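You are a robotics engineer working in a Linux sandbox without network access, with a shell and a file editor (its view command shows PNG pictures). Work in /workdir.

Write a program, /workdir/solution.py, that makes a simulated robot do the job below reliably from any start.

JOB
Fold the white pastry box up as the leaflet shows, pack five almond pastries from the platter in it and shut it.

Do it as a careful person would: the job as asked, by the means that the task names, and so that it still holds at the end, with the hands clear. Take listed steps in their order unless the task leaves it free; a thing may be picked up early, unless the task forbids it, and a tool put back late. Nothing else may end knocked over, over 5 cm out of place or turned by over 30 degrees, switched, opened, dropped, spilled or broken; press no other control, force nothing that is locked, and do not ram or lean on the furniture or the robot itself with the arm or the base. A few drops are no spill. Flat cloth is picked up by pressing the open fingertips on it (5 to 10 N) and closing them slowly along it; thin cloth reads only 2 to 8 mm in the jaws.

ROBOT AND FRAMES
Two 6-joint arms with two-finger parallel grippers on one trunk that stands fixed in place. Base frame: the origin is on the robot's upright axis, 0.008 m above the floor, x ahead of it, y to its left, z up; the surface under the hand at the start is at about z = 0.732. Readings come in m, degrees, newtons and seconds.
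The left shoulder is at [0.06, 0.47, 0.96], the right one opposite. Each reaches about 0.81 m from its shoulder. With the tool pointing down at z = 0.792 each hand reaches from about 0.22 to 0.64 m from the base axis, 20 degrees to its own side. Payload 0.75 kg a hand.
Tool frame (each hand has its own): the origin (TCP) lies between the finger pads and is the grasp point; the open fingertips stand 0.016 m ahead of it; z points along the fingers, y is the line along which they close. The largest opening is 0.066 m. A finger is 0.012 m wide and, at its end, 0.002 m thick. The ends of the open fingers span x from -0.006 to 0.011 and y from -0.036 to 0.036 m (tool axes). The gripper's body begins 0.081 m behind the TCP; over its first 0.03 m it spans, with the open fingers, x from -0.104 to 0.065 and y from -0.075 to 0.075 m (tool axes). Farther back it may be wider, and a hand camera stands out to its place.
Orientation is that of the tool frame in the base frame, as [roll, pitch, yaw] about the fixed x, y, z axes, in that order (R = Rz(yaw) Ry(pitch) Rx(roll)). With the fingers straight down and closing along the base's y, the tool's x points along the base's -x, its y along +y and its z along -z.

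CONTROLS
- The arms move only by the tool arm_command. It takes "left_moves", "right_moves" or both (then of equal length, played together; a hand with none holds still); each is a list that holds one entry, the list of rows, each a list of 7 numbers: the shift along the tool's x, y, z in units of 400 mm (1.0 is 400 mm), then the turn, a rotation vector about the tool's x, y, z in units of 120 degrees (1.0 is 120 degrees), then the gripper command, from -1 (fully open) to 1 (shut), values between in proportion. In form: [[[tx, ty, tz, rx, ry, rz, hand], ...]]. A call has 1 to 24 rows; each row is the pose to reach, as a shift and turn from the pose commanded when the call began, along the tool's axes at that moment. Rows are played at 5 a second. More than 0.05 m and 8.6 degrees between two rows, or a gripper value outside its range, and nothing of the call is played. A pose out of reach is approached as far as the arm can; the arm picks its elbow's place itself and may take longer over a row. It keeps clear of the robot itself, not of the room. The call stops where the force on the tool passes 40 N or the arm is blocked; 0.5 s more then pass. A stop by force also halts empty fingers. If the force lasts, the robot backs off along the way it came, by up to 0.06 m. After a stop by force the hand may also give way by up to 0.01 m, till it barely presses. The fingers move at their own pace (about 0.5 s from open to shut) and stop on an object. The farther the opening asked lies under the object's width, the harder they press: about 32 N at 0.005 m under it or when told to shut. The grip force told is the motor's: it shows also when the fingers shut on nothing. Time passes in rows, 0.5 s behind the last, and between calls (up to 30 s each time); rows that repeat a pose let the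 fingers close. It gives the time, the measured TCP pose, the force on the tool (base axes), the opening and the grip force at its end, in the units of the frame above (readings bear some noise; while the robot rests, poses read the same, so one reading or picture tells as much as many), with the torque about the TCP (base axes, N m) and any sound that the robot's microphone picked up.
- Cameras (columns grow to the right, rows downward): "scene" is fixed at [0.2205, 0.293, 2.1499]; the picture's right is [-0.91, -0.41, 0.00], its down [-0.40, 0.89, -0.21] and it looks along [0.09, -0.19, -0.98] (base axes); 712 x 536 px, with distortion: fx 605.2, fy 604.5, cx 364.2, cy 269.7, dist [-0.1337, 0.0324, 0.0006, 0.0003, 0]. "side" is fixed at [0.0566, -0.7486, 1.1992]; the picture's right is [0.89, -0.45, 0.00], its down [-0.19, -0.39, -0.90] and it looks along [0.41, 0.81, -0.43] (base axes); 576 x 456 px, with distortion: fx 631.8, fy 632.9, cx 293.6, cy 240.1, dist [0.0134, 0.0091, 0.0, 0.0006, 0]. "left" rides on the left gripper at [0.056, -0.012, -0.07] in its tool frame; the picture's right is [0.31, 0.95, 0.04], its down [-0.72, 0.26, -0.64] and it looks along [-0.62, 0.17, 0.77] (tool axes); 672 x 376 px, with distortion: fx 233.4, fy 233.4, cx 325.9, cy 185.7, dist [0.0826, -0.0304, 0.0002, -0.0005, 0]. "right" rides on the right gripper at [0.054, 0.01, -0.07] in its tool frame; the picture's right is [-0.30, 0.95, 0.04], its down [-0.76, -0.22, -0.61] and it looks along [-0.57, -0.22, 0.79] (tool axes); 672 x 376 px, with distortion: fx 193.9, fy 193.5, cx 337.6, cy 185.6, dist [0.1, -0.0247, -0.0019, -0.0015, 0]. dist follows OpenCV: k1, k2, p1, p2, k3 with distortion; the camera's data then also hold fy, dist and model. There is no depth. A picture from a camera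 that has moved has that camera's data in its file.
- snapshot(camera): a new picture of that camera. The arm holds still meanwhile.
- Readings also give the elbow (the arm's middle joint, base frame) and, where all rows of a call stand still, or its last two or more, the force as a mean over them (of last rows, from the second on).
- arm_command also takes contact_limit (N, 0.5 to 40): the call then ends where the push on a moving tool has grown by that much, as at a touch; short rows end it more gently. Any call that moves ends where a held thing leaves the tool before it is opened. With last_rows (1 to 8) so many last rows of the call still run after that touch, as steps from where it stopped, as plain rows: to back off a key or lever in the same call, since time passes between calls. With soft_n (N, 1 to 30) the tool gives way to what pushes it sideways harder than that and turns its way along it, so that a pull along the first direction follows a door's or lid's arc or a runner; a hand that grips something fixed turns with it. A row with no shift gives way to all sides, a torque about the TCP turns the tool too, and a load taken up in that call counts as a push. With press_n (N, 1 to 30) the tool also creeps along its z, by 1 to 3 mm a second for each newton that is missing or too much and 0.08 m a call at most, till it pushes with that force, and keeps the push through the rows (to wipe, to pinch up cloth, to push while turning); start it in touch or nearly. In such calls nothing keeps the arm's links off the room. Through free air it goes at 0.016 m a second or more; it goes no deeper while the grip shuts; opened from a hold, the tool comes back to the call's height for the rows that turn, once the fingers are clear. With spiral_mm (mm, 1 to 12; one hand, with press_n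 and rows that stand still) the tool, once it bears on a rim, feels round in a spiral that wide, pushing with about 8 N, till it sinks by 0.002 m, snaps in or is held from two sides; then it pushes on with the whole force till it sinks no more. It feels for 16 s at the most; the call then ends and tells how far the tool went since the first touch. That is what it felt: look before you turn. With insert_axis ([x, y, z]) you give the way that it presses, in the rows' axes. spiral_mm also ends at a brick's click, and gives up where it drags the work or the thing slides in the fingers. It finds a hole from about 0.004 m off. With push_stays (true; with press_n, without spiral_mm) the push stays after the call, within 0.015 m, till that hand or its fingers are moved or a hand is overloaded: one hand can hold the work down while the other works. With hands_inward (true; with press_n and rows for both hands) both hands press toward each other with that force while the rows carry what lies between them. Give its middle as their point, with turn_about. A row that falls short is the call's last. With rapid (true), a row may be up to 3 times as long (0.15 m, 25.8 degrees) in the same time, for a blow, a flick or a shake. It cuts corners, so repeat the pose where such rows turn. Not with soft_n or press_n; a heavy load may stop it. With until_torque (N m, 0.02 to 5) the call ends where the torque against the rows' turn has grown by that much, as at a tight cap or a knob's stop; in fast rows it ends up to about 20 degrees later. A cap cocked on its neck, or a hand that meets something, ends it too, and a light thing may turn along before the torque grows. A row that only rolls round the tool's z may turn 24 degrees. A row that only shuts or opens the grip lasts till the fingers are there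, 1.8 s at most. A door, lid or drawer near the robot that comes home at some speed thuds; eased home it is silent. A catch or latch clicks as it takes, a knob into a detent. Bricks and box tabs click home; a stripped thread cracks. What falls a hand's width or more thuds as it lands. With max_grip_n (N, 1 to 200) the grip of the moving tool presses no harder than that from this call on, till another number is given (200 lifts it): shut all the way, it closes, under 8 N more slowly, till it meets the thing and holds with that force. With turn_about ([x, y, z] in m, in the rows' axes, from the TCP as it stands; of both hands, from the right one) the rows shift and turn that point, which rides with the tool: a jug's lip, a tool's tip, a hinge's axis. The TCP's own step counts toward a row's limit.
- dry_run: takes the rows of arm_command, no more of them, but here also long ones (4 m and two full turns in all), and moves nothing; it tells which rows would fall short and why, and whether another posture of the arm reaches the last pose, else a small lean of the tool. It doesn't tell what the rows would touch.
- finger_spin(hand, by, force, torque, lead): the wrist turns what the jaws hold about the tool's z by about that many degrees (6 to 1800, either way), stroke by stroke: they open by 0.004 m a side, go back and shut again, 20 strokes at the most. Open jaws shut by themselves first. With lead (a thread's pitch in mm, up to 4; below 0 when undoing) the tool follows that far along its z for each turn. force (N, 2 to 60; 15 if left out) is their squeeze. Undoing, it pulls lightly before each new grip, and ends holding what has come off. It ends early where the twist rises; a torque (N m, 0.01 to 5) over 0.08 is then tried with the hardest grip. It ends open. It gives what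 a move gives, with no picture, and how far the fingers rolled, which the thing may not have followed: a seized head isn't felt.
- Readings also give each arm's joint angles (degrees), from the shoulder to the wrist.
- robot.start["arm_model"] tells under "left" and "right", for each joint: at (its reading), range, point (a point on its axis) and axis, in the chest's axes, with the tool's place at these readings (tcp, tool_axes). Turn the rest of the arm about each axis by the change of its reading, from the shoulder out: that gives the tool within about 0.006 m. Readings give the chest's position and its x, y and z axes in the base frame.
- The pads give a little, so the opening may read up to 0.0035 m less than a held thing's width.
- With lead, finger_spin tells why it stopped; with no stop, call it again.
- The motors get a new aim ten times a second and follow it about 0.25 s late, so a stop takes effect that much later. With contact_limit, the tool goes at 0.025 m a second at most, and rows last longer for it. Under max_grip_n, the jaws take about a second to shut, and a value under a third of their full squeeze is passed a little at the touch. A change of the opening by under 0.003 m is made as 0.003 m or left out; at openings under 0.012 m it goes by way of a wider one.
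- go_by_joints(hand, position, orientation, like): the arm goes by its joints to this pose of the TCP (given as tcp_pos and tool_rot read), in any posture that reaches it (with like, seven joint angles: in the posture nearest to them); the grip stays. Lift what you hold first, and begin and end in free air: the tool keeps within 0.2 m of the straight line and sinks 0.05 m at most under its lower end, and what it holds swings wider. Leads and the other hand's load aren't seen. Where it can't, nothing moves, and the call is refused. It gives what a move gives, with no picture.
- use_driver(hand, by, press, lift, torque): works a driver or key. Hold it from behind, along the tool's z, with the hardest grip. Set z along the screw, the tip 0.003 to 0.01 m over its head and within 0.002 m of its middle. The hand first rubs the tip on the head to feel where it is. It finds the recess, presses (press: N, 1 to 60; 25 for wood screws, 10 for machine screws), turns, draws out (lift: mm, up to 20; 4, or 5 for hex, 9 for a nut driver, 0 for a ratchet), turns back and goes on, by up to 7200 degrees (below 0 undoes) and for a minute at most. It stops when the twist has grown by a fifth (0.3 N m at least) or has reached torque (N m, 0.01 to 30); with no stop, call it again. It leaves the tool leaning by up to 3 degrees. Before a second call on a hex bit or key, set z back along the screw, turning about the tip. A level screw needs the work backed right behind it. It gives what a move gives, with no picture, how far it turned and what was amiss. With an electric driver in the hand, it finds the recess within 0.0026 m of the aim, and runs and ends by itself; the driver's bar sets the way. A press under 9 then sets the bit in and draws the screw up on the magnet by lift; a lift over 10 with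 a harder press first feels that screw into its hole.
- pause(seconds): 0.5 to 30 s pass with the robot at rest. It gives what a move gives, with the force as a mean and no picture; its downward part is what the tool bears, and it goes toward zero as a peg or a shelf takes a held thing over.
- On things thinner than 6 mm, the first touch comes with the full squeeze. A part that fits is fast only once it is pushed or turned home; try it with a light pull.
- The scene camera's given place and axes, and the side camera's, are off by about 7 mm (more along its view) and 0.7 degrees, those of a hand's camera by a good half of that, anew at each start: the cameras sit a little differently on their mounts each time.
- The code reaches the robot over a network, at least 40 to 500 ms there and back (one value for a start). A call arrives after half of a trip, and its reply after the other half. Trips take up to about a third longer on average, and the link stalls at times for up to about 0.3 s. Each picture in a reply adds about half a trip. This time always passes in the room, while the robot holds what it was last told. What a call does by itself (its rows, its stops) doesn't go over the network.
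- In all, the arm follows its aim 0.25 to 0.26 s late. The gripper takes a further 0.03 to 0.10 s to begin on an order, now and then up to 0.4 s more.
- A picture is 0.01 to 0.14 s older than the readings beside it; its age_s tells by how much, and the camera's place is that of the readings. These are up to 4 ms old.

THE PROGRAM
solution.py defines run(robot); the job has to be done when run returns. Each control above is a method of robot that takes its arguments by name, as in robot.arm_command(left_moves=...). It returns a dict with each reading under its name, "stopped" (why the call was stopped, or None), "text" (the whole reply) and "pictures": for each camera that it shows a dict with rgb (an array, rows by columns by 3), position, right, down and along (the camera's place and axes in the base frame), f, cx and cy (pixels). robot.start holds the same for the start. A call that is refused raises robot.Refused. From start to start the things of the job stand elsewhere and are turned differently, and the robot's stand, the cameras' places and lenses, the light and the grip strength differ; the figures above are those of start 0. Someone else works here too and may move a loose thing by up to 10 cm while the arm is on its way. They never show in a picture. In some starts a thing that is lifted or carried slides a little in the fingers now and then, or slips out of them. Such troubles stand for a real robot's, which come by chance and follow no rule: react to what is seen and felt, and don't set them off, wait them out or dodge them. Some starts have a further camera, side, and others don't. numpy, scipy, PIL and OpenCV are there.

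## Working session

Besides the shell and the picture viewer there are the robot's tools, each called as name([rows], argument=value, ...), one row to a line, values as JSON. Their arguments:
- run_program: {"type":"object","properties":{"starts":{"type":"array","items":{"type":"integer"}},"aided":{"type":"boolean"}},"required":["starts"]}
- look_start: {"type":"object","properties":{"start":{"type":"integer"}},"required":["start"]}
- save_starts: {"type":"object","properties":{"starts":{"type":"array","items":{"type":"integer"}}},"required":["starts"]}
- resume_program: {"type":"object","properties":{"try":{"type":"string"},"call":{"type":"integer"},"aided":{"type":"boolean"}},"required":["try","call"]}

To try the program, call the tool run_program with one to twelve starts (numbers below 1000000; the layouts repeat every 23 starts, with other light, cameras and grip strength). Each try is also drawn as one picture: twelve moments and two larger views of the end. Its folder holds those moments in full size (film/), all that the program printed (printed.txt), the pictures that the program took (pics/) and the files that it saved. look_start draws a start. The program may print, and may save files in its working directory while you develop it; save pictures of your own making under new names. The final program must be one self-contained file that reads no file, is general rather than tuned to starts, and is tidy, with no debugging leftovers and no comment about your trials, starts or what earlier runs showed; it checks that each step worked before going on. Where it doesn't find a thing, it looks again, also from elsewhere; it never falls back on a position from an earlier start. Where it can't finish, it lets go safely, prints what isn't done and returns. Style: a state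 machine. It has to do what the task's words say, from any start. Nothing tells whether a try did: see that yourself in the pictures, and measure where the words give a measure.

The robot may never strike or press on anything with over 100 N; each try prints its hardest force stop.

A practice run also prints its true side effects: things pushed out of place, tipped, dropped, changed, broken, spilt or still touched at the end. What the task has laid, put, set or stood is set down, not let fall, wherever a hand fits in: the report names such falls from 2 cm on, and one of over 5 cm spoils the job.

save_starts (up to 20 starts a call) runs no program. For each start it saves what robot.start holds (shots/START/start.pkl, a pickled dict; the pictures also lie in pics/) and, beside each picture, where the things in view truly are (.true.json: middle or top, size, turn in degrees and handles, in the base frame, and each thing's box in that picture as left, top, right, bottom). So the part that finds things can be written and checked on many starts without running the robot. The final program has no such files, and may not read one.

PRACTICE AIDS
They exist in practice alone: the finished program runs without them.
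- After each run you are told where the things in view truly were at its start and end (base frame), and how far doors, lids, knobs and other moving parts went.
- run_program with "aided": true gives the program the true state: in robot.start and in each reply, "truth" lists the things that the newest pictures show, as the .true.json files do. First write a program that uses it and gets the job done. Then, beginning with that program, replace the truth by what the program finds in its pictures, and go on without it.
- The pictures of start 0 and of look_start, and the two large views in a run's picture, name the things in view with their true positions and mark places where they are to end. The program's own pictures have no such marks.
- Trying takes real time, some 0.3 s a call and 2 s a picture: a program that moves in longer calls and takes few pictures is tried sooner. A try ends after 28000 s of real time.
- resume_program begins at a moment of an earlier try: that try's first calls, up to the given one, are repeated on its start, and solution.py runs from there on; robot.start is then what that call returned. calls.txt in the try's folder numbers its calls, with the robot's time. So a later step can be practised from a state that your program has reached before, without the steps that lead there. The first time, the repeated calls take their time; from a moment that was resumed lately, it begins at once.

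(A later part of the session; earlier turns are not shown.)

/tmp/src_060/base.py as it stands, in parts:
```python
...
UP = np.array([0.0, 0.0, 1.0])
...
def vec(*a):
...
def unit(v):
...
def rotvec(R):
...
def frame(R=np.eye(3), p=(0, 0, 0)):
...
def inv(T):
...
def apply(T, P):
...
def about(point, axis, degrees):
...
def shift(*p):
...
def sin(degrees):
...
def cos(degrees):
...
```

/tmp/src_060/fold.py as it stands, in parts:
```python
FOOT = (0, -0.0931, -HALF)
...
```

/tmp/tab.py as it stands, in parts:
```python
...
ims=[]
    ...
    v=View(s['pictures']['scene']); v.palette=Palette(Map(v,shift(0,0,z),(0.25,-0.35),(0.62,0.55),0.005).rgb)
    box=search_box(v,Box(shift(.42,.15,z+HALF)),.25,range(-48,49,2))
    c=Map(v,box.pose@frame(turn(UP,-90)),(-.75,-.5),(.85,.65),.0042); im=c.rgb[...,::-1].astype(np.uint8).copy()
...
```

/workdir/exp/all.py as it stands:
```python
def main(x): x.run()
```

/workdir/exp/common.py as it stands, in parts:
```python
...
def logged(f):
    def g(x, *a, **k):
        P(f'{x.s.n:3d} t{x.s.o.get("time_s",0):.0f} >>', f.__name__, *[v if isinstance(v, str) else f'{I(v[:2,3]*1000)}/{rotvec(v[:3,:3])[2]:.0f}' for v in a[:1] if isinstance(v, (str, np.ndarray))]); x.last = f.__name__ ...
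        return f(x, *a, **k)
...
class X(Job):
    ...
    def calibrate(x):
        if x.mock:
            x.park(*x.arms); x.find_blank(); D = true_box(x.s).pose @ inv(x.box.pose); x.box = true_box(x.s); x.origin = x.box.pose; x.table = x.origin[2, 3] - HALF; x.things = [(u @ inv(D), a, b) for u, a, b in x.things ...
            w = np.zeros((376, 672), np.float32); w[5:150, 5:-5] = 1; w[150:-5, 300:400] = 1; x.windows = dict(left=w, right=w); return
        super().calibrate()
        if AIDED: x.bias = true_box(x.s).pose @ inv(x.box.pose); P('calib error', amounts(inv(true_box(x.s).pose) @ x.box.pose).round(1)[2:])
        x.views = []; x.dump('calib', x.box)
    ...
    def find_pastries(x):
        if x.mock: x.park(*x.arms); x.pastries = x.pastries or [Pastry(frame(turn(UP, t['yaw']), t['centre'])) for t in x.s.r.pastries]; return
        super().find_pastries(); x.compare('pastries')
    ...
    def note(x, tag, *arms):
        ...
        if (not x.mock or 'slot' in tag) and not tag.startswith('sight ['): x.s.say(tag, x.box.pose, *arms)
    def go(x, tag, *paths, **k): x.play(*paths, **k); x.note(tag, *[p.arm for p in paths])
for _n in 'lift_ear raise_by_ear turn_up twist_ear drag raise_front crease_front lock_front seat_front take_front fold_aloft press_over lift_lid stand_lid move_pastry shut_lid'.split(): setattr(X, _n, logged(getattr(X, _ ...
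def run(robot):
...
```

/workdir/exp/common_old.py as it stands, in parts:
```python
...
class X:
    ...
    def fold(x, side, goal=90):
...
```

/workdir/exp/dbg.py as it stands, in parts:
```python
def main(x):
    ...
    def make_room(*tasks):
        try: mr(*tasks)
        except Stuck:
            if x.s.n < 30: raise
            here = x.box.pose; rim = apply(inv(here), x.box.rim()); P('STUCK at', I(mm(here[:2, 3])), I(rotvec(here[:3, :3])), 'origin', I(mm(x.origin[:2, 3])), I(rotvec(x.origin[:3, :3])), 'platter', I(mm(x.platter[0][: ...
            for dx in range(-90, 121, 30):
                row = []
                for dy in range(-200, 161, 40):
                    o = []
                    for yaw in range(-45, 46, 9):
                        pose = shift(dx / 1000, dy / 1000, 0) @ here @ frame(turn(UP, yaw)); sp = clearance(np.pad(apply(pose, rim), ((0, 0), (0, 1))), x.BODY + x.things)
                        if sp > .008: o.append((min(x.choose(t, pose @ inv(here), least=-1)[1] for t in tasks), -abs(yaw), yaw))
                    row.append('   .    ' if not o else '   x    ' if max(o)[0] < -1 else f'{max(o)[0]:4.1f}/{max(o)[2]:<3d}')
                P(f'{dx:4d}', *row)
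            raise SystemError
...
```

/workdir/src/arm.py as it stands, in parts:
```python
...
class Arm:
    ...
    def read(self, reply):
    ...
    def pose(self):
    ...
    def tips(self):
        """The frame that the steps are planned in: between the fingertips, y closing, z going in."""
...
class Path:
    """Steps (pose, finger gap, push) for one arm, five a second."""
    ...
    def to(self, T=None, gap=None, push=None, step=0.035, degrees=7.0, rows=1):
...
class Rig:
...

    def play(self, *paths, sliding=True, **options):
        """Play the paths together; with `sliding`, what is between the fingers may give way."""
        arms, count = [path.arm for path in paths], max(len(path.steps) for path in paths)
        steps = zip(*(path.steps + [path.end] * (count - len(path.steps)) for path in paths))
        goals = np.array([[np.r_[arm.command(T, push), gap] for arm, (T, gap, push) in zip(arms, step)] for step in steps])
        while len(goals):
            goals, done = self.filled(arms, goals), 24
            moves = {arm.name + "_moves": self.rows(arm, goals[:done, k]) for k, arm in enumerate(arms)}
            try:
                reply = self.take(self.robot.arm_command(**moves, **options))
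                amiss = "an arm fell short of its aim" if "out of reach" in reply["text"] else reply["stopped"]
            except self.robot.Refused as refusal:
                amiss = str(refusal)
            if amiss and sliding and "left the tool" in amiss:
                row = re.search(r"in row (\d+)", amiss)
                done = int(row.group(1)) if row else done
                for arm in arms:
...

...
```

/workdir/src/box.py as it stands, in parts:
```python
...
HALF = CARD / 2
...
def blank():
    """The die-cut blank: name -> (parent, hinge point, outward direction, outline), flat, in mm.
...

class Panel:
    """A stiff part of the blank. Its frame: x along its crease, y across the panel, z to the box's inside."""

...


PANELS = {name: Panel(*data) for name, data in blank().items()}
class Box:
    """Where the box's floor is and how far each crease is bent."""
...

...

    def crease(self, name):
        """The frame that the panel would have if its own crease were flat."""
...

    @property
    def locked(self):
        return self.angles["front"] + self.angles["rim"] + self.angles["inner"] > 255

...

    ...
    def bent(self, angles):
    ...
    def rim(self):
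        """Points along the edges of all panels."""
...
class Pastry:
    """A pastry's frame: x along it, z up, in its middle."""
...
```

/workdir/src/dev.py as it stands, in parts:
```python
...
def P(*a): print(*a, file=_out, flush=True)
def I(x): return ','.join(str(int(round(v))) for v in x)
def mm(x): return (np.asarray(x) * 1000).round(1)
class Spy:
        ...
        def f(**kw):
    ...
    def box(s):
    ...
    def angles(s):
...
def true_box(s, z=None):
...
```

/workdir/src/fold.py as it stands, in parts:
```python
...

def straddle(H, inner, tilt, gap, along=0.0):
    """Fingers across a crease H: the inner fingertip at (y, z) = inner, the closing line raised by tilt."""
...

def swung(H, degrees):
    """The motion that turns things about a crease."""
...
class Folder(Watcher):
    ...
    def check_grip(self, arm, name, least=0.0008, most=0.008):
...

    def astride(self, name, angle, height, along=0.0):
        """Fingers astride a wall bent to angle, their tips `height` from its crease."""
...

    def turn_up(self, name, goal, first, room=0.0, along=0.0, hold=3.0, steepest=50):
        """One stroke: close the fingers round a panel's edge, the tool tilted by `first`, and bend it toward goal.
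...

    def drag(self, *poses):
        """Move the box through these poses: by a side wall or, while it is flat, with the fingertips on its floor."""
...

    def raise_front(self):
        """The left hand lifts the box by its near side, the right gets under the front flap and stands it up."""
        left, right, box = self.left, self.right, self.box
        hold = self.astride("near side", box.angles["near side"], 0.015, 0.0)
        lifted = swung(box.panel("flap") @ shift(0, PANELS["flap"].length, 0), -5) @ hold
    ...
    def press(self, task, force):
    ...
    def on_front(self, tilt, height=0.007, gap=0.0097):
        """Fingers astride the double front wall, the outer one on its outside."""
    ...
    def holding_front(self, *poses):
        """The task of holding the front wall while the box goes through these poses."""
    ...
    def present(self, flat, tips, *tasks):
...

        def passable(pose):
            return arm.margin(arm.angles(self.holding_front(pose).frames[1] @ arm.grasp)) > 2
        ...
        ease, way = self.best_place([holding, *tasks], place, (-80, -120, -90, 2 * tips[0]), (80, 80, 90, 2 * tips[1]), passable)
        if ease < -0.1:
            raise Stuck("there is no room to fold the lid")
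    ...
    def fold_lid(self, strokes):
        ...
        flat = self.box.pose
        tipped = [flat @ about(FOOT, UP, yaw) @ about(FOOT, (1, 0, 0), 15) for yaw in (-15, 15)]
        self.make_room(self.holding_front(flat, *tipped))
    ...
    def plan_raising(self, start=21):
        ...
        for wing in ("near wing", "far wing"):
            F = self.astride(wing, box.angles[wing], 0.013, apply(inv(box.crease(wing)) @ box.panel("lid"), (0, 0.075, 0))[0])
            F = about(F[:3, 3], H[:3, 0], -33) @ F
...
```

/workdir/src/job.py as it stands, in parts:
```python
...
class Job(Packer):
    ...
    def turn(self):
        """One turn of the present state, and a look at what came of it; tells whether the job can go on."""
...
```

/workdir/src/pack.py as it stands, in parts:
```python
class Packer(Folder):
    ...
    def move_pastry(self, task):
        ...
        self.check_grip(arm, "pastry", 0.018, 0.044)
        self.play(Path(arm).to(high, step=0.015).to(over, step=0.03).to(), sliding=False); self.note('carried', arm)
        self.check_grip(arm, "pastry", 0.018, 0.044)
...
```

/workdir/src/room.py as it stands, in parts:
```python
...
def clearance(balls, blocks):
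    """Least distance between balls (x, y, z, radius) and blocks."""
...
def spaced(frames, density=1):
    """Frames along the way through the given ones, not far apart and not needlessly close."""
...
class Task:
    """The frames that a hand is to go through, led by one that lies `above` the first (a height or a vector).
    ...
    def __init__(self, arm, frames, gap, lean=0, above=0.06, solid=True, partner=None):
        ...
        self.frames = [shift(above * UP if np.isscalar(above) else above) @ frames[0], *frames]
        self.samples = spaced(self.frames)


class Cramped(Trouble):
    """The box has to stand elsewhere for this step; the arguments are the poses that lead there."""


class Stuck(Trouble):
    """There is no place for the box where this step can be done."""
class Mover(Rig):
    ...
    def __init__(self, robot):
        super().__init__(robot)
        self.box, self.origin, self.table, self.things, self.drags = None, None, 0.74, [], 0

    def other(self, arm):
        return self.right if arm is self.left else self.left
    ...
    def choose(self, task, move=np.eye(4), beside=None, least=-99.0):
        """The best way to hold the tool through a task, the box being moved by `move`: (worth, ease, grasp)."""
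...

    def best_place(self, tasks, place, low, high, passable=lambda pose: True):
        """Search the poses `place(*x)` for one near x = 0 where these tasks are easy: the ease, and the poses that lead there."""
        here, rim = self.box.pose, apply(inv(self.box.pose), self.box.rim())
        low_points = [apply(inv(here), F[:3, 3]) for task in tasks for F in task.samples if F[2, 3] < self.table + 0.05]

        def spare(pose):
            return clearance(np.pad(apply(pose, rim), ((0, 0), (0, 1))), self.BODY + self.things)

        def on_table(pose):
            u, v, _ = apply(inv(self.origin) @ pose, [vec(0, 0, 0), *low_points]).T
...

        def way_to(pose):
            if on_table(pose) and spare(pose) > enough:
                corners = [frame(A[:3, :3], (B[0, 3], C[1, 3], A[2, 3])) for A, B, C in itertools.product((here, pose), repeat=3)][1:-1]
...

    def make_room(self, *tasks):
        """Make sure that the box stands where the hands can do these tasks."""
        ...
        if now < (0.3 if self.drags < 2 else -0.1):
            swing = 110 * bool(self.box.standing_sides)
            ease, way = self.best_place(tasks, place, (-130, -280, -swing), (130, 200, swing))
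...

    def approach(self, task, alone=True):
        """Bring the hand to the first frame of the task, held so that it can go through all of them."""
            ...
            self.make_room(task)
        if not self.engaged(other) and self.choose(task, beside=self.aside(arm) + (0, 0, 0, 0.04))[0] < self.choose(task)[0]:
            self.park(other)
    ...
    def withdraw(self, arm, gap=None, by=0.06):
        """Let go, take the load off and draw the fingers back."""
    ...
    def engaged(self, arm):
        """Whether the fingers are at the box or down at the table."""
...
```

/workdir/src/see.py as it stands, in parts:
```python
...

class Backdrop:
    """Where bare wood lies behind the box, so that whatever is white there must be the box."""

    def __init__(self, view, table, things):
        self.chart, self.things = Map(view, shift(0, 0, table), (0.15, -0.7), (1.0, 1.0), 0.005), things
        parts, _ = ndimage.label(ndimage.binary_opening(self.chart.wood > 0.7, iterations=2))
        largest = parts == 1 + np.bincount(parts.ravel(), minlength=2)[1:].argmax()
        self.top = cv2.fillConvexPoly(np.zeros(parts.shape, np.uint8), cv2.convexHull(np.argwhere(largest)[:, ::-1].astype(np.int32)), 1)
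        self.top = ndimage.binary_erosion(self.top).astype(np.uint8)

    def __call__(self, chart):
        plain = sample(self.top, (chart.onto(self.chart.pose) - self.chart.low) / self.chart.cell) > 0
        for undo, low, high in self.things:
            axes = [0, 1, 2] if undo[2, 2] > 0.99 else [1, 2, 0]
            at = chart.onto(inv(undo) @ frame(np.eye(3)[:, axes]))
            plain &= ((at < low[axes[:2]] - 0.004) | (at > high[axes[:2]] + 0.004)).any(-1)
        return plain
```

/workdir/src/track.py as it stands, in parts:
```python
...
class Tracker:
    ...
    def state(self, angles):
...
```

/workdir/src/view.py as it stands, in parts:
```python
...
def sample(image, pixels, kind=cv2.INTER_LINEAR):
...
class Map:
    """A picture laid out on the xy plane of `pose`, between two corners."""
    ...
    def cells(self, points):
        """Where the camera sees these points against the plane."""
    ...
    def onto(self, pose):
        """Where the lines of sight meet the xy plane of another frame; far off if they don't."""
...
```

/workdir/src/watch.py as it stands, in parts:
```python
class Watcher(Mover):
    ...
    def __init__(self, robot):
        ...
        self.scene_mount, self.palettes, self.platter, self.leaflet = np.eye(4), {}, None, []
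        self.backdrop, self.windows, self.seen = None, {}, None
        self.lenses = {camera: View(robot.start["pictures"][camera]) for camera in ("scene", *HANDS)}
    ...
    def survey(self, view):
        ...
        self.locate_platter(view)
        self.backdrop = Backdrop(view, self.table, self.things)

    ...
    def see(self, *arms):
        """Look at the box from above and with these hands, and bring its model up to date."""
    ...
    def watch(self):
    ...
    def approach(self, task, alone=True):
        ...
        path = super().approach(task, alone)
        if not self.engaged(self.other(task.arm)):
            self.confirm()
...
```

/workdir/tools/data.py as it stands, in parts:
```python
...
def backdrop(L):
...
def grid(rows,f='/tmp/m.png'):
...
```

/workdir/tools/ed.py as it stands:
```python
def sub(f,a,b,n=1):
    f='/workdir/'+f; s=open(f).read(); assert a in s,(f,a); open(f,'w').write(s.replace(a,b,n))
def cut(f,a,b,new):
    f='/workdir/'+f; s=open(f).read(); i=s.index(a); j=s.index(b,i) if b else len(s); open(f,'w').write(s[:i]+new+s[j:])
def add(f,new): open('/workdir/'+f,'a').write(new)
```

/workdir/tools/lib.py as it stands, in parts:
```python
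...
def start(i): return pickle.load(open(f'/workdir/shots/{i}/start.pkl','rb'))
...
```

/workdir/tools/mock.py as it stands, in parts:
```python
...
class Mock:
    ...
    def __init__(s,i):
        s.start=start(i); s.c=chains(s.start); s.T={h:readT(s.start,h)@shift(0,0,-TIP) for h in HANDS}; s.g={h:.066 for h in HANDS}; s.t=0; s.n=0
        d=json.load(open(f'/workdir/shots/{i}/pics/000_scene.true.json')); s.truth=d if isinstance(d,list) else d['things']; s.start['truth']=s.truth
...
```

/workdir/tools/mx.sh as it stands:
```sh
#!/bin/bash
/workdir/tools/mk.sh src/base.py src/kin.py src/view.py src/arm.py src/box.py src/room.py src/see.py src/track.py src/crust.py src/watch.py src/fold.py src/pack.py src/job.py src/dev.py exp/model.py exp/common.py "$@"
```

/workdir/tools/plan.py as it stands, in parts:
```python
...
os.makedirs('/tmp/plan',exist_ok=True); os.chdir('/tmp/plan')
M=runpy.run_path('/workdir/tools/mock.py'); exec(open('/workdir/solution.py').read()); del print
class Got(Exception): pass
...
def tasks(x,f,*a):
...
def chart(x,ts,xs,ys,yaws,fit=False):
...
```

View /tmp/m.png

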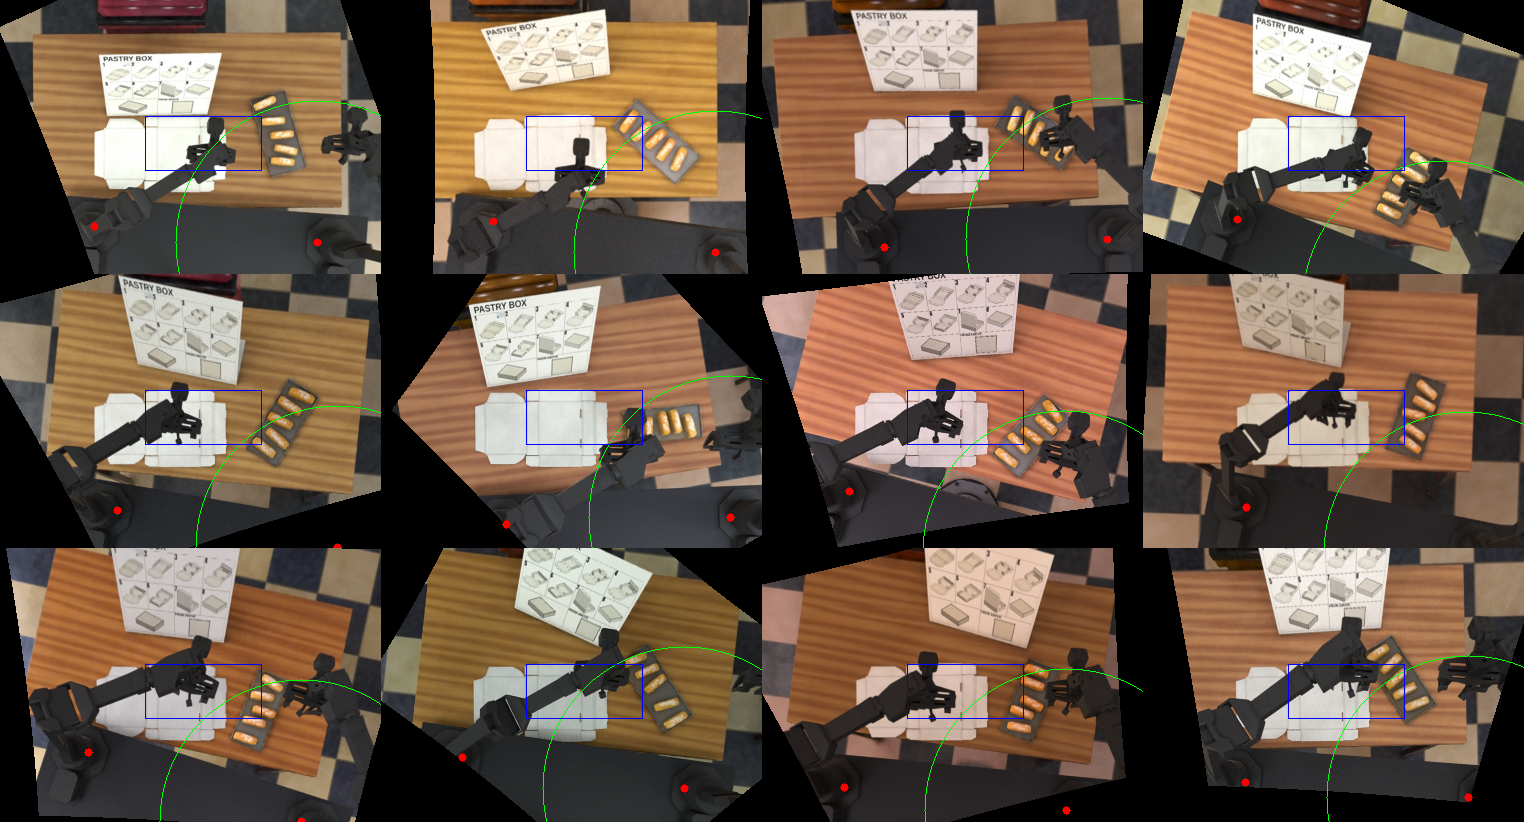

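```bash
cd /workdir && python3 - <<'E'
exec(open('/workdir/tools/ed.py').read())
cut('src/see.py','class Backdrop:','    def __call__','''class Backdrop:
    """The table's top. Where bare wood lies behind the box, whatever is white must be the box."""

    def __init__(self, view, table, things):
        self.chart, self.things = Map(view, shift(0, 0, table), (0.1, -0.7), (1.0, 1.0), 0.004), things
        shade = self.chart.rgb / view.palette.wood
        parts, _ = ndimage.label(ndimage.binary_opening((np.ptp(shade, axis=-1) < 0.16) & (shade[..., 0] > 0.7), iterations=3))
        sizes = np.bincount(parts.ravel(), minlength=2)[1:]
        wood = np.argwhere(np.isin(parts, 1 + np.flatnonzero(sizes >= 0.12 * sizes.max())))
        self.top = cv2.fillConvexPoly(np.zeros(parts.shape, np.uint8), cv2.convexHull(wood[:, ::-1].astype(np.int32)), 1)

    def bears(self, points):
        """Which of these (x, y) lie on the table."""
        return sample(self.top, (points - self.chart.low) / self.chart.cell) > 0

''')
sub('src/see.py',"plain = sample(self.top, (chart.onto(self.chart.pose) - self.chart.low) / self.chart.cell) > 0","plain = self.bears(chart.onto(self.chart.pose))")
s=open('/tmp/tab.py').read()
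s=s[:s.index("    box=search")]+'''    B=Backdrop(v,z,[]); im=B.chart.rgb[...,::-1].astype(np.uint8).copy(); im[(B.top>0)&~ndimage.binary_erosion(B.top)]=(0,255,0)
    ims.append(cv2.resize(im.transpose(1,0,2)[::-1,::-1],None,fx=.85,fy=.85))
grid([ims[k:k+4] for k in range(0,12,4)])
'''
open('/tmp/tab.py','w').write(s)
E
python3 /tmp/tab.py
```

```text
(no output)
```

View /tmp/m.png

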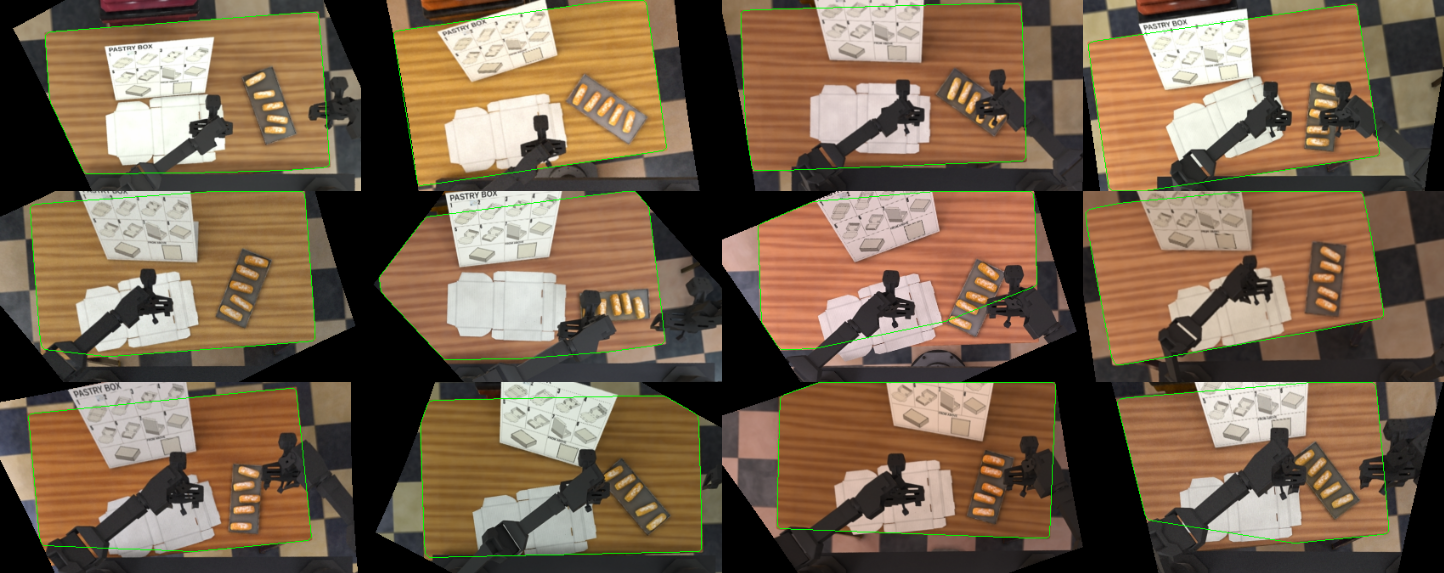

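```bash
cd /workdir && python3 - <<'E'
exec(open('/workdir/tools/ed.py').read())
cut('src/see.py','    def __init__(self, view, table, things):','    def bears','''    def __init__(self, view, blank, things):
        self.chart, self.things = Map(view, shift(0, 0, blank.pose[2, 3]), (0.1, -0.7), (1.0, 1.0), 0.004), things
        shade = self.chart.rgb / view.palette.wood
        parts, _ = ndimage.label(ndimage.binary_opening((np.ptp(shade, axis=-1) < 0.16 * shade[..., 0]) & (shade[..., 0] > 0.6), iterations=3))
        sizes = np.bincount(parts.ravel(), minlength=2)[1:]
        wood = np.argwhere(np.isin(parts, 1 + np.flatnonzero(sizes >= 0.08 * sizes.max())))[:, ::-1]
        hull = cv2.convexHull(np.vstack([wood, self.chart.cells(blank.rim())]).astype(np.int32))
        self.top = cv2.fillConvexPoly(np.zeros(parts.shape, np.uint8), hull, 1)

''')
sub('src/watch.py','Backdrop(view, self.table, self.things)','Backdrop(view, self.box, self.things)')
sub('src/watch.py','self.backdrop, self.windows, self.seen = None, {}, None','self.origin, self.windows, self.seen = None, {}, None')
sub('src/room.py','self.box, self.origin, self.table','self.box, self.backdrop, self.table')
cut('src/room.py','        low_points = [','        def spare','''        low_points = [apply(inv(here), F[:3, 3]) for task in tasks for F in task.samples if F[2, 3] < self.table + 0.05]
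        feet = np.vstack([0.9 * PANELS["floor"].outline, *low_points])

''')
cut('src/room.py','        def on_table','        def way_to','')
sub('src/room.py','if on_table(pose) and','if self.backdrop.bears(apply(pose, feet)[:, :2]).all() and')
sub('src/room.py','swing = 110 *','swing = 170 *')
sub('exp/common.py',"x.platter = (D @ x.platter[0], x.platter[1])","x.platter = (D @ x.platter[0], x.platter[1]); x.backdrop.bears = lambda p, f=x.backdrop.bears: f(apply(inv(D), np.c_[p, [x.table] * len(p)])[:, :2])")
sub('exp/common.py',"D = true_box(x.s).pose @ inv(x.box.pose); x.box = true_box(x.s);","x.J = about(x.box.pose[:3, 3], UP, x.s.r.J[2]) @ shift(*x.s.r.J[:2], 0); D = x.J @ true_box(x.s).pose @ inv(x.box.pose); x.box = Box(x.J @ true_box(x.s).pose);")
sub('exp/common.py',"[Pastry(frame(turn(UP, t['yaw']), t['centre'])) for t in x.s.r.pastries]","[Pastry(x.J @ frame(turn(UP, t['yaw']), t['centre'])) for t in x.s.r.pastries]")
sub('tools/mock.py',"        s.start=start(i);","        s.J=np.random.default_rng(i).uniform((-.015,-.03,-5),(.025,.03,5))*(i>11); i%=12\n        s.start=start(i);")
E
cat > tools/mockall.sh <<'E'
#!/bin/bash
cd /workdir; echo ${@:-0 1 2 3 4 5 6 7 8 9 10 11} | tr ' ' '\n' | OMP_NUM_THREADS=1 xargs -P2 -I{} sh -c 'python3 tools/mock.py {} > /tmp/mock{}.txt 2>&1'
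for i in ${@:-0 1 2 3 4 5 6 7 8 9 10 11}; do echo "== $i $(cut -c9- /tmp/mock$i.txt) drags $(grep -c drag /tmp/mock$i/out.txt) slots $(grep slot /tmp/mock$i/out.txt | awk '{printf "%s%s ",$3,substr($4,1,1)}') $(grep -B1 -E '^(While|Not|[A-Za-z]*Error)' /tmp/mock$i/out.txt | grep -v '^--' | sed -E 's/^ *[0-9]+ (t[0-9]+ >> )?//; s/While [a-z ]*:/!/' | sort | uniq -c | sed -E 's/^ +//' | tr '\n' ';' | cut -c1-300)"; done
E
tools/mx.sh exp/all.py; time tools/mockall.sh
```

```text
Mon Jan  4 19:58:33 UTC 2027
== 0 70 calls 152 s drags 22 slots  20 ! the left hand has no room;1 Not done: folding the sides up, folding the ears in, raising the front wall, bending the inner wall, locking the inner wall, folding the wings and the flap, raising the lid, packing the pastries, shutting the box;20 drag 426,54/13;
== 1 389 calls 1032 s drags 6 slots 0r 1r 2r 3r 4r  
== 2 385 calls 1025 s drags 4 slots 0r 1r 2r 3r 4r  
== 3 420 calls 1104 s drags 8 slots 0r 1r 2r 3r 4r  
== 4 388 calls 1036 s drags 7 slots 0r 1r 2r 3r 4r  
== 5 397 calls 1053 s drags 6 slots 0r 1r 2r 3r 4r  
== 6 332 calls 858 s drags 6 slots  12 ! there is no room to fold the lid;1 Not done: folding the wings and the flap, raising the lid, packing the pastries, shutting the box;1 present 0.8 1 372,119,738 0,0,27;1 present 0.8 1 372,120,738 0,0,27;1 present 0.8 1 372,122,738 0,0,27;1 present 0.8 1 372,124,738 0,0,27;1 present 0.8 1 374,11
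== 7 395 calls 1049 s drags 6 slots 1r 0l 1r 2r 3r 4r  
== 8 410 calls 1082 s drags 8 slots 0r 1r 2r 3r 4r  
== 9 414 calls 1094 s drags 9 slots 0r 1r 2r 3r 4r  
== 10 387 calls 1032 s drags 5 slots 0r 1r 2r 3r 4r  
== 11 397 calls 1051 s drags 7 slots 0r 1r 2r 3r 4r  
real	3m31.176s
user	6m35.966s
sys	0m0.746s
```

```bash
cd /workdir && python3 - <<'E'
exec(open('/workdir/tools/ed.py').read())
cut('src/room.py','    def make_room(self, *tasks):','    def approach','''    def handles(self):
        """The holds by which the left hand can move the box: on a standing side wall, or with the fingertips on the floor."""
        box, holds = self.box, []
        for name in box.standing_sides:
            along = apply(inv(box.crease(name)) @ box.pose, (0, 0.045 if box.angles["back"] < 15 else -0.04, 0))[0]
            holds.append((Task(self.left, [box.astride(name, 0.032, along)], 0.03, 20, 0.05, False), True))
        for u in (0, -0.05, 0.05):
            holds.append((Task(self.left, [straddle(box.pose, (0.02, HALF), 0, 0.06, u)], 0.06, 30, 0.07, False), False))
        return [(task, pinch) for task, pinch in holds if self.choose(task)[1] > 0.1]

    def make_room(self, *tasks):
        """Make sure that the box stands where the hands can do these tasks."""
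        def place(x, y, yaw):
            return shift(x / 1000, y / 1000, 0) @ self.box.pose @ frame(turn(UP, yaw / 4))

        now, options = min(self.choose(task)[1] for task in tasks), []
        for handle, pinch in self.handles() if now < (0.3 if self.drags < 2 else -0.1) else ():
            ease, way = self.best_place([*tasks, handle], place, (-130, -280, -170 * pinch), (130, 200, 170 * pinch))
            if ease > max(-0.1, now + 0.4 * (now > -0.05)):
                options.append((ease + 0.2 * pinch, Cramped(handle, pinch, way)))
                if ease > 0.3:
                    break
        if options:
            raise max(options, key=lambda option: option[0])[1]
        if now < -0.1:
            raise Stuck("there is no room for the hands")

''')
sub('src/room.py','for this step; the arguments are the poses that lead there.','for this step; the arguments tell how to drag it there.')
cut('src/fold.py','    def drag(self, *poses):','    def raise_front','''    def drag(self, handle, pinch, poses):
        """Move the box through these poses by one of its `handles`."""
        self.drags += 1
        frames = [pose @ inv(self.box.pose) @ handle.frames[1] for pose in (self.box.pose, *poses)]
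        task = Task(self.left, frames, handle.gap, 20 if pinch else 30, 0.05 if pinch else 0.07, False)
        self.tow(task) if pinch else self.slide(task)
        self.box.pose = poses[-1]

    def slide(self, task):
        self.press(task, 10)
        path = Path(task.arm)
        for A, B in zip(task.frames[1:], task.frames[2:]):
            path.to(push=6 * unit(B[:3, 3] - A[:3, 3] - 1e-4 * UP) - 10 * UP).to(B, step=0.008)
        self.play(path.to()); self.note('dragged', self.left)
        self.withdraw(task.arm, by=0.07)

    def tow(self, task):
        arm = task.arm
        self.play(self.approach(task, alone=False).to(task.frames[1], step=0.015).to(gap=0, rows=3).to())
        self.check_grip(arm, "side wall")
        path = Path(arm)
        for F in task.frames[1:]:
            path.to(shift(0.007 * UP) @ F, step=0.01, degrees=2.5, rows=2)
        self.play(path.to(task.frames[-1], rows=2)); self.note('towed', arm)
        self.withdraw(arm, 0.025, by=0.05)

''')
cut('src/fold.py','    def astride(self','    def turn_up','')
s=open('/workdir/src/fold.py').read(); i=s.index('def straddle'); j=s.index('def swung'); st=s[i:j]
cut('src/fold.py','def straddle','def swung','')
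sub('src/box.py','class Panel:',st+'class Panel:')
sub('src/box.py','''    @property
    def locked''','''    def astride(self, name, height, along=0.0):
        """Fingers astride a standing panel, their tips `height` from its crease."""
        angle = self.angles[name]
        return straddle(self.crease(name), (height * cos(angle), height * sin(angle)), angle - 90, 0, along)

    @property
    def locked''')
sub('src/fold.py','self.astride("near side", box.angles["near side"], 0.015, 0.0)','box.astride("near side", 0.015)')
sub('src/fold.py','self.astride(wing, box.angles[wing], 0.013,','box.astride(wing, 0.013,')
sub('exp/common.py',"for v in a[:1] if","for v in (a[:1] if f.__name__ != 'drag' else [a[2][-1], 'tow' * a[1]]) if")
E
tools/mx.sh exp/all.py; time tools/mockall.sh 0 6; grep -A8 -m1 take_front /tmp/mock6/out.txt; grep drag /tmp/mock0/out.txt | cut -d'>' -f3 | tr '\n' ';'
```

```text
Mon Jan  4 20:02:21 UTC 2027
== 0 93 calls 208 s drags 3 slots  18 ! there is no room for the hand;1 Not done: folding the sides up, folding the ears in, raising the front wall, bending the inner wall, locking the inner wall, folding the wings and the flap, raising the lid, packing the pastries, shutting the box;18 raise_by_ear near;
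== 6 399 calls 1059 s drags 8 slots 0r 1r 2r 3r 4r  
202 t549 >> take_front 413,128/6
present 0.2 2 404,123,754 10,0,5
208 t563 >> fold_aloft far wing
present 0.8 1 410,118,778 26,4,16
217 t592 >> fold_aloft near wing
present 0.8 1 409,123,761 14,2,19
227 t621 >> fold_aloft flap
present 0.8 1 397,111,738 0,0,17
239 t651 >> press_over near wing
 drag 360,159/4 ; drag 348,163/4 ; drag 408,308/4 ;
real	3m54.702s
user	4m28.241s
sys	0m0.159s
```

```bash
cd /workdir && python3 - <<'E'
exec(open('/workdir/tools/ed.py').read())
sub('src/room.py','''        for name in box.standing_sides:
            along''','''        for more, name in itertools.product((0, 25), box.standing_sides):
            along''')
sub('src/room.py',"            holds.append((Task(self.left, [box.astride(name, 0.032, along)], 0.03, 20, 0.05, False), True))","""            F = box.bent({name: box.angles[name] + more}).astride(name, 0.032, along)
            holds.append((Task(self.left, [F], 0.03, 20, 0.05, False), True))""")
sub('exp/dbg.py',"if x.s.n < 30: raise","if x.s.n < 30 or x.state.name == 'LID': raise")
sub('exp/dbg.py',"P('STUCK at',","P('STUCK at', [p for _, p in x.handles()],")
E
tools/mx.sh exp/dbg.py; time tools/mockall.sh 0; grep drag /tmp/mock0/out.txt | cut -d'>' -f3 | tr '\n' ';'; grep -A8 STUCK /tmp/mock0/out.txt -h
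```

```text
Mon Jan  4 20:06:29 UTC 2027
== 0 188 calls 490 s drags 6 slots  5 ! a pose is out of the left arm's reach;1 Not done: raising the front wall, bending the inner wall, locking the inner wall, folding the wings and the flap, raising the lid, packing the pastries, shutting the box;5 raise_front;
 drag 360,159/4 ; drag 348,163/4 ; drag 426,54/13 tow; drag 400,84/23 tow; drag 417,86/14 tow; drag 349,68/46 tow;
real	0m26.817s
user	0m26.725s
sys	0m0.075s
```

```bash
cd /workdir && python3 - <<'E'
exec(open('/workdir/tools/ed.py').read())
sub('exp/common.py',"    def go(x,","""    def play(x, *paths, **k):
        try: super().play(*paths, **k)
        except Trouble as t:
            if 'a pose is out' in str(t):
                for p in paths:
                    qs = [p.arm.angles(s[0] @ p.arm.grasp) for s in p.steps]; P('   reach', [f'{f.name}:{f.lineno}' for f in traceback.extract_stack()[-3:-1]], I(p.arm.q), [q is not None and I(q) for q in qs[::4]][-4:])
            raise
    def go(x,""")
E
tools/mx.sh exp/all.py; tools/mockall.sh 0 >/dev/null; grep -m1 '   reach' /tmp/mock0/out.txt
```

```text
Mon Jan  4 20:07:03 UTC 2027
   reach ['g:2333', 'raise_front:1652'] -65,-11,100,0,90,0 ['46,-15,138,-8,62,154', '59,11,118,-8,59,-180', '66,37,87,-6,68,-163', '69,60,49,-5,84,-153']
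```

```bash
cd /workdir && python3 - <<'E'
exec(open('/workdir/tools/ed.py').read())
sub('src/pack.py',", sliding=False","",2)
sub('src/arm.py','''    def play(self, *paths, sliding=True, **options):
        """Play the paths together; with `sliding`, what is between the fingers may give way."""''','''    def play(self, *paths, **options):
        """Play the paths together, and go on where what is between the fingers gives way."""''')
sub('src/arm.py','amiss and sliding and','amiss and')
sub('src/room.py','if not self.engaged(other) and self.choose','if not (task.partner or self.engaged(other)) and self.choose')
sub('src/watch.py','if not self.engaged(self.other(task.arm)):','if not (task.partner or self.engaged(self.other(task.arm))):')
E
tools/mx.sh exp/all.py; time tools/mockall.sh 0 1 2 3 4 5 6 7 8 9 10 11 12 15 16 19
```

```text
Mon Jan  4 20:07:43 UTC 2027
== 0 308 calls 786 s drags 8 slots  13 ! there is no room to fold the lid;1 Not done: folding the wings and the flap, raising the lid, packing the pastries, shutting the box;1 present 0.8 1 361,36,733 0,0,51;1 present 0.8 1 363,36,733 0,0,51;1 present 0.8 1 365,36,733 0,0,51;1 present 0.8 1 367,36,733 0,0,50;1 present 0.8 1 370,37,733
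== 1 380 calls 1019 s drags 6 slots 0r 1r 2r 3r 4r  
== 2 368 calls 994 s drags 4 slots 0r 1r 2r 3r 4r  
== 3 405 calls 1072 s drags 7 slots 0r 1r 2r 3r 4r  1 ! there is no room to fold the lid;1 present 0.8 1 378,121,737 0,0,26;
== 4 287 calls 738 s drags 6 slots  12 ! there is no room to fold the lid;1 Not done: folding the wings and the flap, raising the lid, packing the pastries, shutting the box;1 present 0.8 1 387,108,733 0,0,35;1 present 0.8 1 388,102,733 0,0,36;1 present 0.8 1 388,104,733 0,0,36;1 present 0.8 1 388,105,733 0,0,36;1 present 0.8 1 388,10
== 5 414 calls 1087 s drags 6 slots 0r 1r 2r 3r 4r  
== 6 399 calls 1059 s drags 8 slots 0r 1r 2r 3r 4r  
== 7 385 calls 1028 s drags 6 slots 0r 1r 2r 3r 4r  
== 8 399 calls 1057 s drags 8 slots 0r 1r 2r 3r 4r  
== 9 395 calls 1049 s drags 7 slots 0r 1r 2r 3r 4r  
== 10 392 calls 1046 s drags 6 slots 0r 1r 2r 3r 4r  
== 11 388 calls 1035 s drags 8 slots 0r 1r 2r 3r 4r  
== 12 107 calls 254 s drags 20 slots  15 ! the left hand has no room;1 Not done: folding the ears in, raising the front wall, bending the inner wall, locking the inner wall, folding the wings and the flap, raising the lid, packing the pastries, shutting the box;15 drag 401,315/8 tow;
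== 15 456 calls 1185 s drags 6 slots 0r 1r 2r 3r 4r  7 ! there is no room to fold the lid;1 present 0.8 1 360,124,737 0,0,26;1 present 0.8 1 360,126,737 0,0,26;1 present 0.8 1 360,128,737 0,0,25;1 present 0.8 1 360,129,737 0,0,25;1 present 0.8 1 360,131,737 0,0,25;1 present 0.8 1 362,124,737 0,0,25;1 present 0.8 1 365,125,737 0,0,25;
== 16 437 calls 1147 s drags 7 slots 0r 1r 2r 3r 4r  6 ! there is no room to fold the lid;1 present 0.8 1 385,107,733 0,0,33;1 present 0.8 1 387,106,733 0,0,32;1 present 0.8 1 387,107,733 0,0,32;1 present 0.8 1 389,104,733 0,0,32;1 present 0.8 1 389,106,733 0,0,32;1 present 0.8 1 392,104,733 0,0,32;
== 19 401 calls 1060 s drags 7 slots 1r 0l 1r 2r 3r 4r  
real	6m44.912s
user	13m19.705s
sys	0m0.969s
```

```bash
cd /workdir && python3 - <<'E'
exec(open('/workdir/tools/ed.py').read())
cut('src/room.py','    def best_place(','    def approach','''    def best_place(self, tasks, moving, place, low, high):
        """Search the poses `place(*x)` for one near x = 0 where these tasks are easy: the ease, and the poses that lead there.

        `moving(poses)` is the task that takes the box along.
        """
        here, rim = self.box.pose, apply(inv(self.box.pose), self.box.rim())
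        low_points = [apply(inv(here), F[:3, 3]) for task in tasks for F in task.samples if F[2, 3] < self.table + 0.05]
        feet = np.vstack([0.9 * PANELS["floor"].outline, *low_points])

        def spare(pose):
            return clearance(np.pad(apply(pose, rim), ((0, 0), (0, 1))), self.BODY + self.things)

        def way_to(pose):
            corners = [frame(A[:3, :3], (B[0, 3], C[1, 3], A[2, 3])) for A, B, C in itertools.product((here, pose), repeat=3)][1:-1]
            for way in [[pose]] + [[corner, pose] for corner in corners]:
                if all(spare(F) > enough - 0.002 for F in spaced([here, *way], 3)) and self.choose(moving(way), least=0)[1] > 0:
                    return way

        enough, best = min(0.01, spare(here) - 0.001), (-9.0, -9.0, [], 0 * vec(*low))
        for count, scale, unless in ((500, None, 1), (2000, None, -1), (80, 0.15, 1), (60, 0.07, 1), (40, 0.03, 1)):
            xs = self.random.uniform(low, high, (count * (best[0] < unless), len(low)))
            if scale:
                xs = best[3] + self.random.normal(0, scale, xs.shape) * (vec(*high) - low)
            for x in sorted(np.clip(xs, low, high), key=np.linalg.norm):
                cost, ease, pose = np.linalg.norm(x) / 400, 0.8, place(*x)
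                if ease - cost < best[0] or not self.backdrop.bears(apply(pose, feet)[:, :2]).all() or spare(pose) < enough:
                    continue
                least = max(-0.7, best[0] + cost)
                for task in tasks:
                    if ease > least:
                        ease = min(ease, self.choose(task, pose @ inv(here), least=least)[1])
                worth = ease - cost - 2 * max(0, 0.3 - ease)
                way = ease > least and worth > best[0] and way_to(pose)
                if way:
                    best = worth, ease, way, x
        return best[1:3]

    def handles(self):
        """How the left hand might move the box: pinching a side wall, upright or leaning in, or pressing on the floor."""
        box = self.box
        for more, name in itertools.product((0, 25), box.standing_sides):
            along = apply(inv(box.crease(name)) @ box.pose, (0, 0.045 if box.angles["back"] < 15 else -0.04, 0))[0]
            yield box.bent({name: box.angles[name] + more}).astride(name, 0.032, along), True
        for u in (0, -0.05, 0.05):
            yield straddle(box.pose, (0.02, HALF), 0, 0.06, u), False

    def make_room(self, *tasks):
        """Make sure that the box stands where the hands can do these tasks."""
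        def place(x, y, yaw):
            return shift(x / 1000, y / 1000, 0) @ self.box.pose @ frame(turn(UP, yaw / 4))

        def moving(poses):
            frames = [pose @ inv(self.box.pose) @ hold for pose in (self.box.pose, *poses)]
            return Task(self.left, frames, *((0.03, 20, 0.05) if pinch else (0.06, 30, 0.07)), False)

        now, options = min(self.choose(task)[1] for task in tasks), []
        for hold, pinch in self.handles() if now < (0.3 if self.drags < 2 else -0.1) else ():
            if self.choose(moving([]))[1] > 0.05 and all(worth < 0.45 for worth, _ in options):
                ease, way = self.best_place(tasks, moving, place, (-130, -280, -170 * pinch), (130, 200, 170 * pinch))
                if ease > max(-0.1, now + 0.4 * (now > -0.05)):
                    options.append((ease + 0.15 * pinch, Cramped(moving(way), pinch, way[-1])))
        if options:
            raise max(options, key=lambda option: option[0])[1]
        if now < -0.1:
            raise Stuck("there is no room for the hands")

''')
sub('src/room.py',"None, None, 0.74, [], 0\n","None, None, 0.74, [], 0\n        self.random = np.random.default_rng(0)\n")
cut('src/fold.py','    def drag(self','    def slide','''    def drag(self, task, pinch, pose):
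        """Move the box to this pose."""
        self.drags += 1
        self.tow(task) if pinch else self.slide(task)
        self.box.pose = pose

''')
cut('src/fold.py','        def passable(pose):','        if ease < -0.1:','''        def moving(poses):
            return self.holding_front(self.box.pose, *poses).as_held()

        holding, yaw = Task(self.right, [self.on_front(-5 if tips[0] else 6)], 0.01, 0, 0, False).as_held(), rotvec(flat[:3, :3])[2]
        ease, way = self.best_place([holding, *tasks], moving, place, (-100, -120, -75 - 3 * yaw, 2 * tips[0]), (100, 100, 120 - 3 * yaw, 2 * tips[1]))
''')
sub('src/fold.py',"tipped = [flat @ about(FOOT, UP, yaw) @ about(FOOT, (1, 0, 0), 15) for yaw in (-15, 15)]","tipped = [flat @ about(FOOT, UP, yaw - rotvec(flat[:3, :3])[2]) @ about(FOOT, (1, 0, 0), 15) for yaw in (0, 20)]")
sub('src/room.py','''        self.samples = spaced(self.frames)
''','''        self.samples = spaced(self.frames)

    def as_held(self):
        """The task, with the tool held as it is now."""
        self.grasps = [(0, self.arm.grasp)]
        return self
''')
sub('exp/common.py',"[a[2][-1], 'tow'","[a[2], 'tow'")
E
cat > tools/mockall.sh <<'E'
#!/bin/bash
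cd /workdir; echo ${@:-0 1 2 3 4 5 6 7 8 9 10 11} | tr ' ' '\n' | OMP_NUM_THREADS=1 xargs -P2 -I{} sh -c 'python3 tools/mock.py {} > /tmp/mock{}.txt 2>&1'
for i in ${@:-0 1 2 3 4 5 6 7 8 9 10 11}; do echo "$i: $(cut -c9-12 /tmp/mock$i.txt) d$(grep -c drag /tmp/mock$i/out.txt) $(grep slot /tmp/mock$i/out.txt | awk '{printf "%s%s",$3,substr($4,1,1)}' | sed s/0r1r2r3r4r//) $(grep -v present /tmp/mock$i/out.txt | grep -B1 -E '^(While|Not|[A-Za-z]*Error)' | grep -v '^--' | sed -E 's/^ *[0-9]+ (t[0-9]+ >> )?//; s/While [a-z ]*:/!/; s/Not done.*/NOT DONE/; s/ [0-9]+,.*//' | sort | uniq -c | sed -E 's/^ +//' | tr '\n' ';' | cut -c1-300)"; done
E
tools/mx.sh exp/all.py; time tools/mockall.sh 0 3 4 6 12 15 16 24 27 28
```

```text
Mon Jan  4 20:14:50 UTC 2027
0: 304  d7  13 ! there is no room to fold the lid;1 NOT DONE;13 take_front;
3: 397  d7  
4: 388  d7  
6: 403  d8  
12: 474  d14  1 ! there is no room to fold the lid;1 take_front;
15: 421  d8  
16: 410  d8  1 ! there is no room to fold the lid;1 take_front;
24: 316  d9  13 ! there is no room to fold the lid;1 NOT DONE;13 take_front;
27: 423  d8  
28: 403  d7 1r0l1r2r3r4r 
real	6m2.404s
user	10m59.376s
sys	0m0.601s
```

```bash
cd /workdir && for i in 0 24; do grep -E "drag|take_front" -B1 /tmp/mock$i/out.txt | grep '>>' | head -19 | cut -d'>' -f3 | tr '\n' ';'; echo; done
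cat > exp/dbg2.py <<'E'
def main(x):
    mr = x.present
    def present(flat, tips, *tasks):
        try: mr(flat, tips, *tasks)
        except Stuck:
            here = x.box.pose; rim = apply(inv(here), x.box.rim()); P('STUCK at', I(mm(here[:2, 3])), I(rotvec(here[:3, :3])))
            hold = Task(x.right, [x.on_front(-5)], 0.01, 0, 0, False).as_held(); y0 = rotvec(flat[:3, :3])[2]
            for dx in range(-150, 61, 30):
                row = []
                for dy in range(-120, 161, 40):
                    o = []
                    for yaw, tip in itertools.product(range(-25, 46, 7), (10, 20, 30)):
                        pose = shift(dx / 1000, dy / 1000, 0) @ flat @ about(FOOT, UP, yaw - y0) @ about(FOOT, (1, 0, 0), tip); sp = clearance(np.pad(apply(pose, rim), ((0, 0), (0, 1))), x.BODY + x.things)
                        if sp > .008: o.append((min(x.choose(t, pose @ inv(here), least=-1)[1] for t in [hold, *tasks]), -abs(yaw), yaw, tip))
                    row.append('     .     ' if not o else '     x     ' if max(o)[0] < -1 else f'{max(o)[0]:4.1f}/{max(o)[2]:3d}/{max(o)[3]}')
                P(f'{dx:4d}', *row)
            raise SystemError
    x.present = present; x.run()
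E
tools/mx.sh exp/dbg2.py; tools/mockall.sh 0 >/dev/null; grep -A8 STUCK /tmp/mock0/out.txt -h
```

```text
 lift_ear far back ear; drag 363,162/4 ; raise_by_ear far; drag 352,156/4 ; lift_ear near back ear; drag 422,51/12 tow; twist_ear far back ear; drag 397,71/9 tow; twist_ear far front ear; drag 346,42/50 tow; crease_front; drag 323,168/70 tow; lock_front; drag 365,1/53 tow; take_front 439,34/-0; take_front 438,33/-0; take_front 438,33/0; take_front 438,34/0; take_front 437,33/0;
 lift_ear far back ear; drag 358,156/5 ; raise_by_ear far; drag 349,146/5 ; lift_ear near back ear; drag 424,51/16 tow; twist_ear far back ear; drag 401,70/18 tow; twist_ear near back ear; drag 403,53/8 tow; twist_ear far front ear; drag 326,172/6 tow; raise_front; drag 404,78/20 tow; crease_front; drag 372,175/10 tow; lock_front; drag 373,127/16 tow; take_front 399,127/-0;
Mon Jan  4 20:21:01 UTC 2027
STUCK at 365,0 0,0,53
-150      .           .           .           .           .           .           .           .     
-120 -0.1/  3/30  0.3/  3/30  0.3/  3/30  0.5/  3/30  0.1/ -4/30 -0.3/-11/30 -0.3/ -4/30 -0.7/-11/30
 -90  0.3/ 10/30  0.3/ 10/30  0.6/ 10/30  0.6/ 10/30  0.2/ 10/30      x      -0.3/ -4/30  0.4/ 10/30
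 -60  0.1/ 24/30  0.6/ 24/30  0.8/ 24/30  0.8/ 24/30  0.8/ 24/30  0.8/ 24/30  0.8/ 24/30  0.8/ 24/30
 -30  0.1/ 10/20  0.6/ 45/30  0.6/ 24/30  0.8/ 31/30  0.8/ 31/30  0.8/ 31/30  0.8/ 31/30  0.8/ 31/30
   0 -0.5/ 17/20  0.3/ 24/30  0.6/ 45/30  0.8/ 38/30  0.8/ 38/30  0.8/ 38/30  0.8/ 31/30  0.3/ 31/30
  30      x       0.6/ 24/20  0.6/ 45/30  0.8/ 45/30      .           .           .           .     
  60      .       0.3/ 31/20  0.8/ 38/20      .           .           .           .           .     
```

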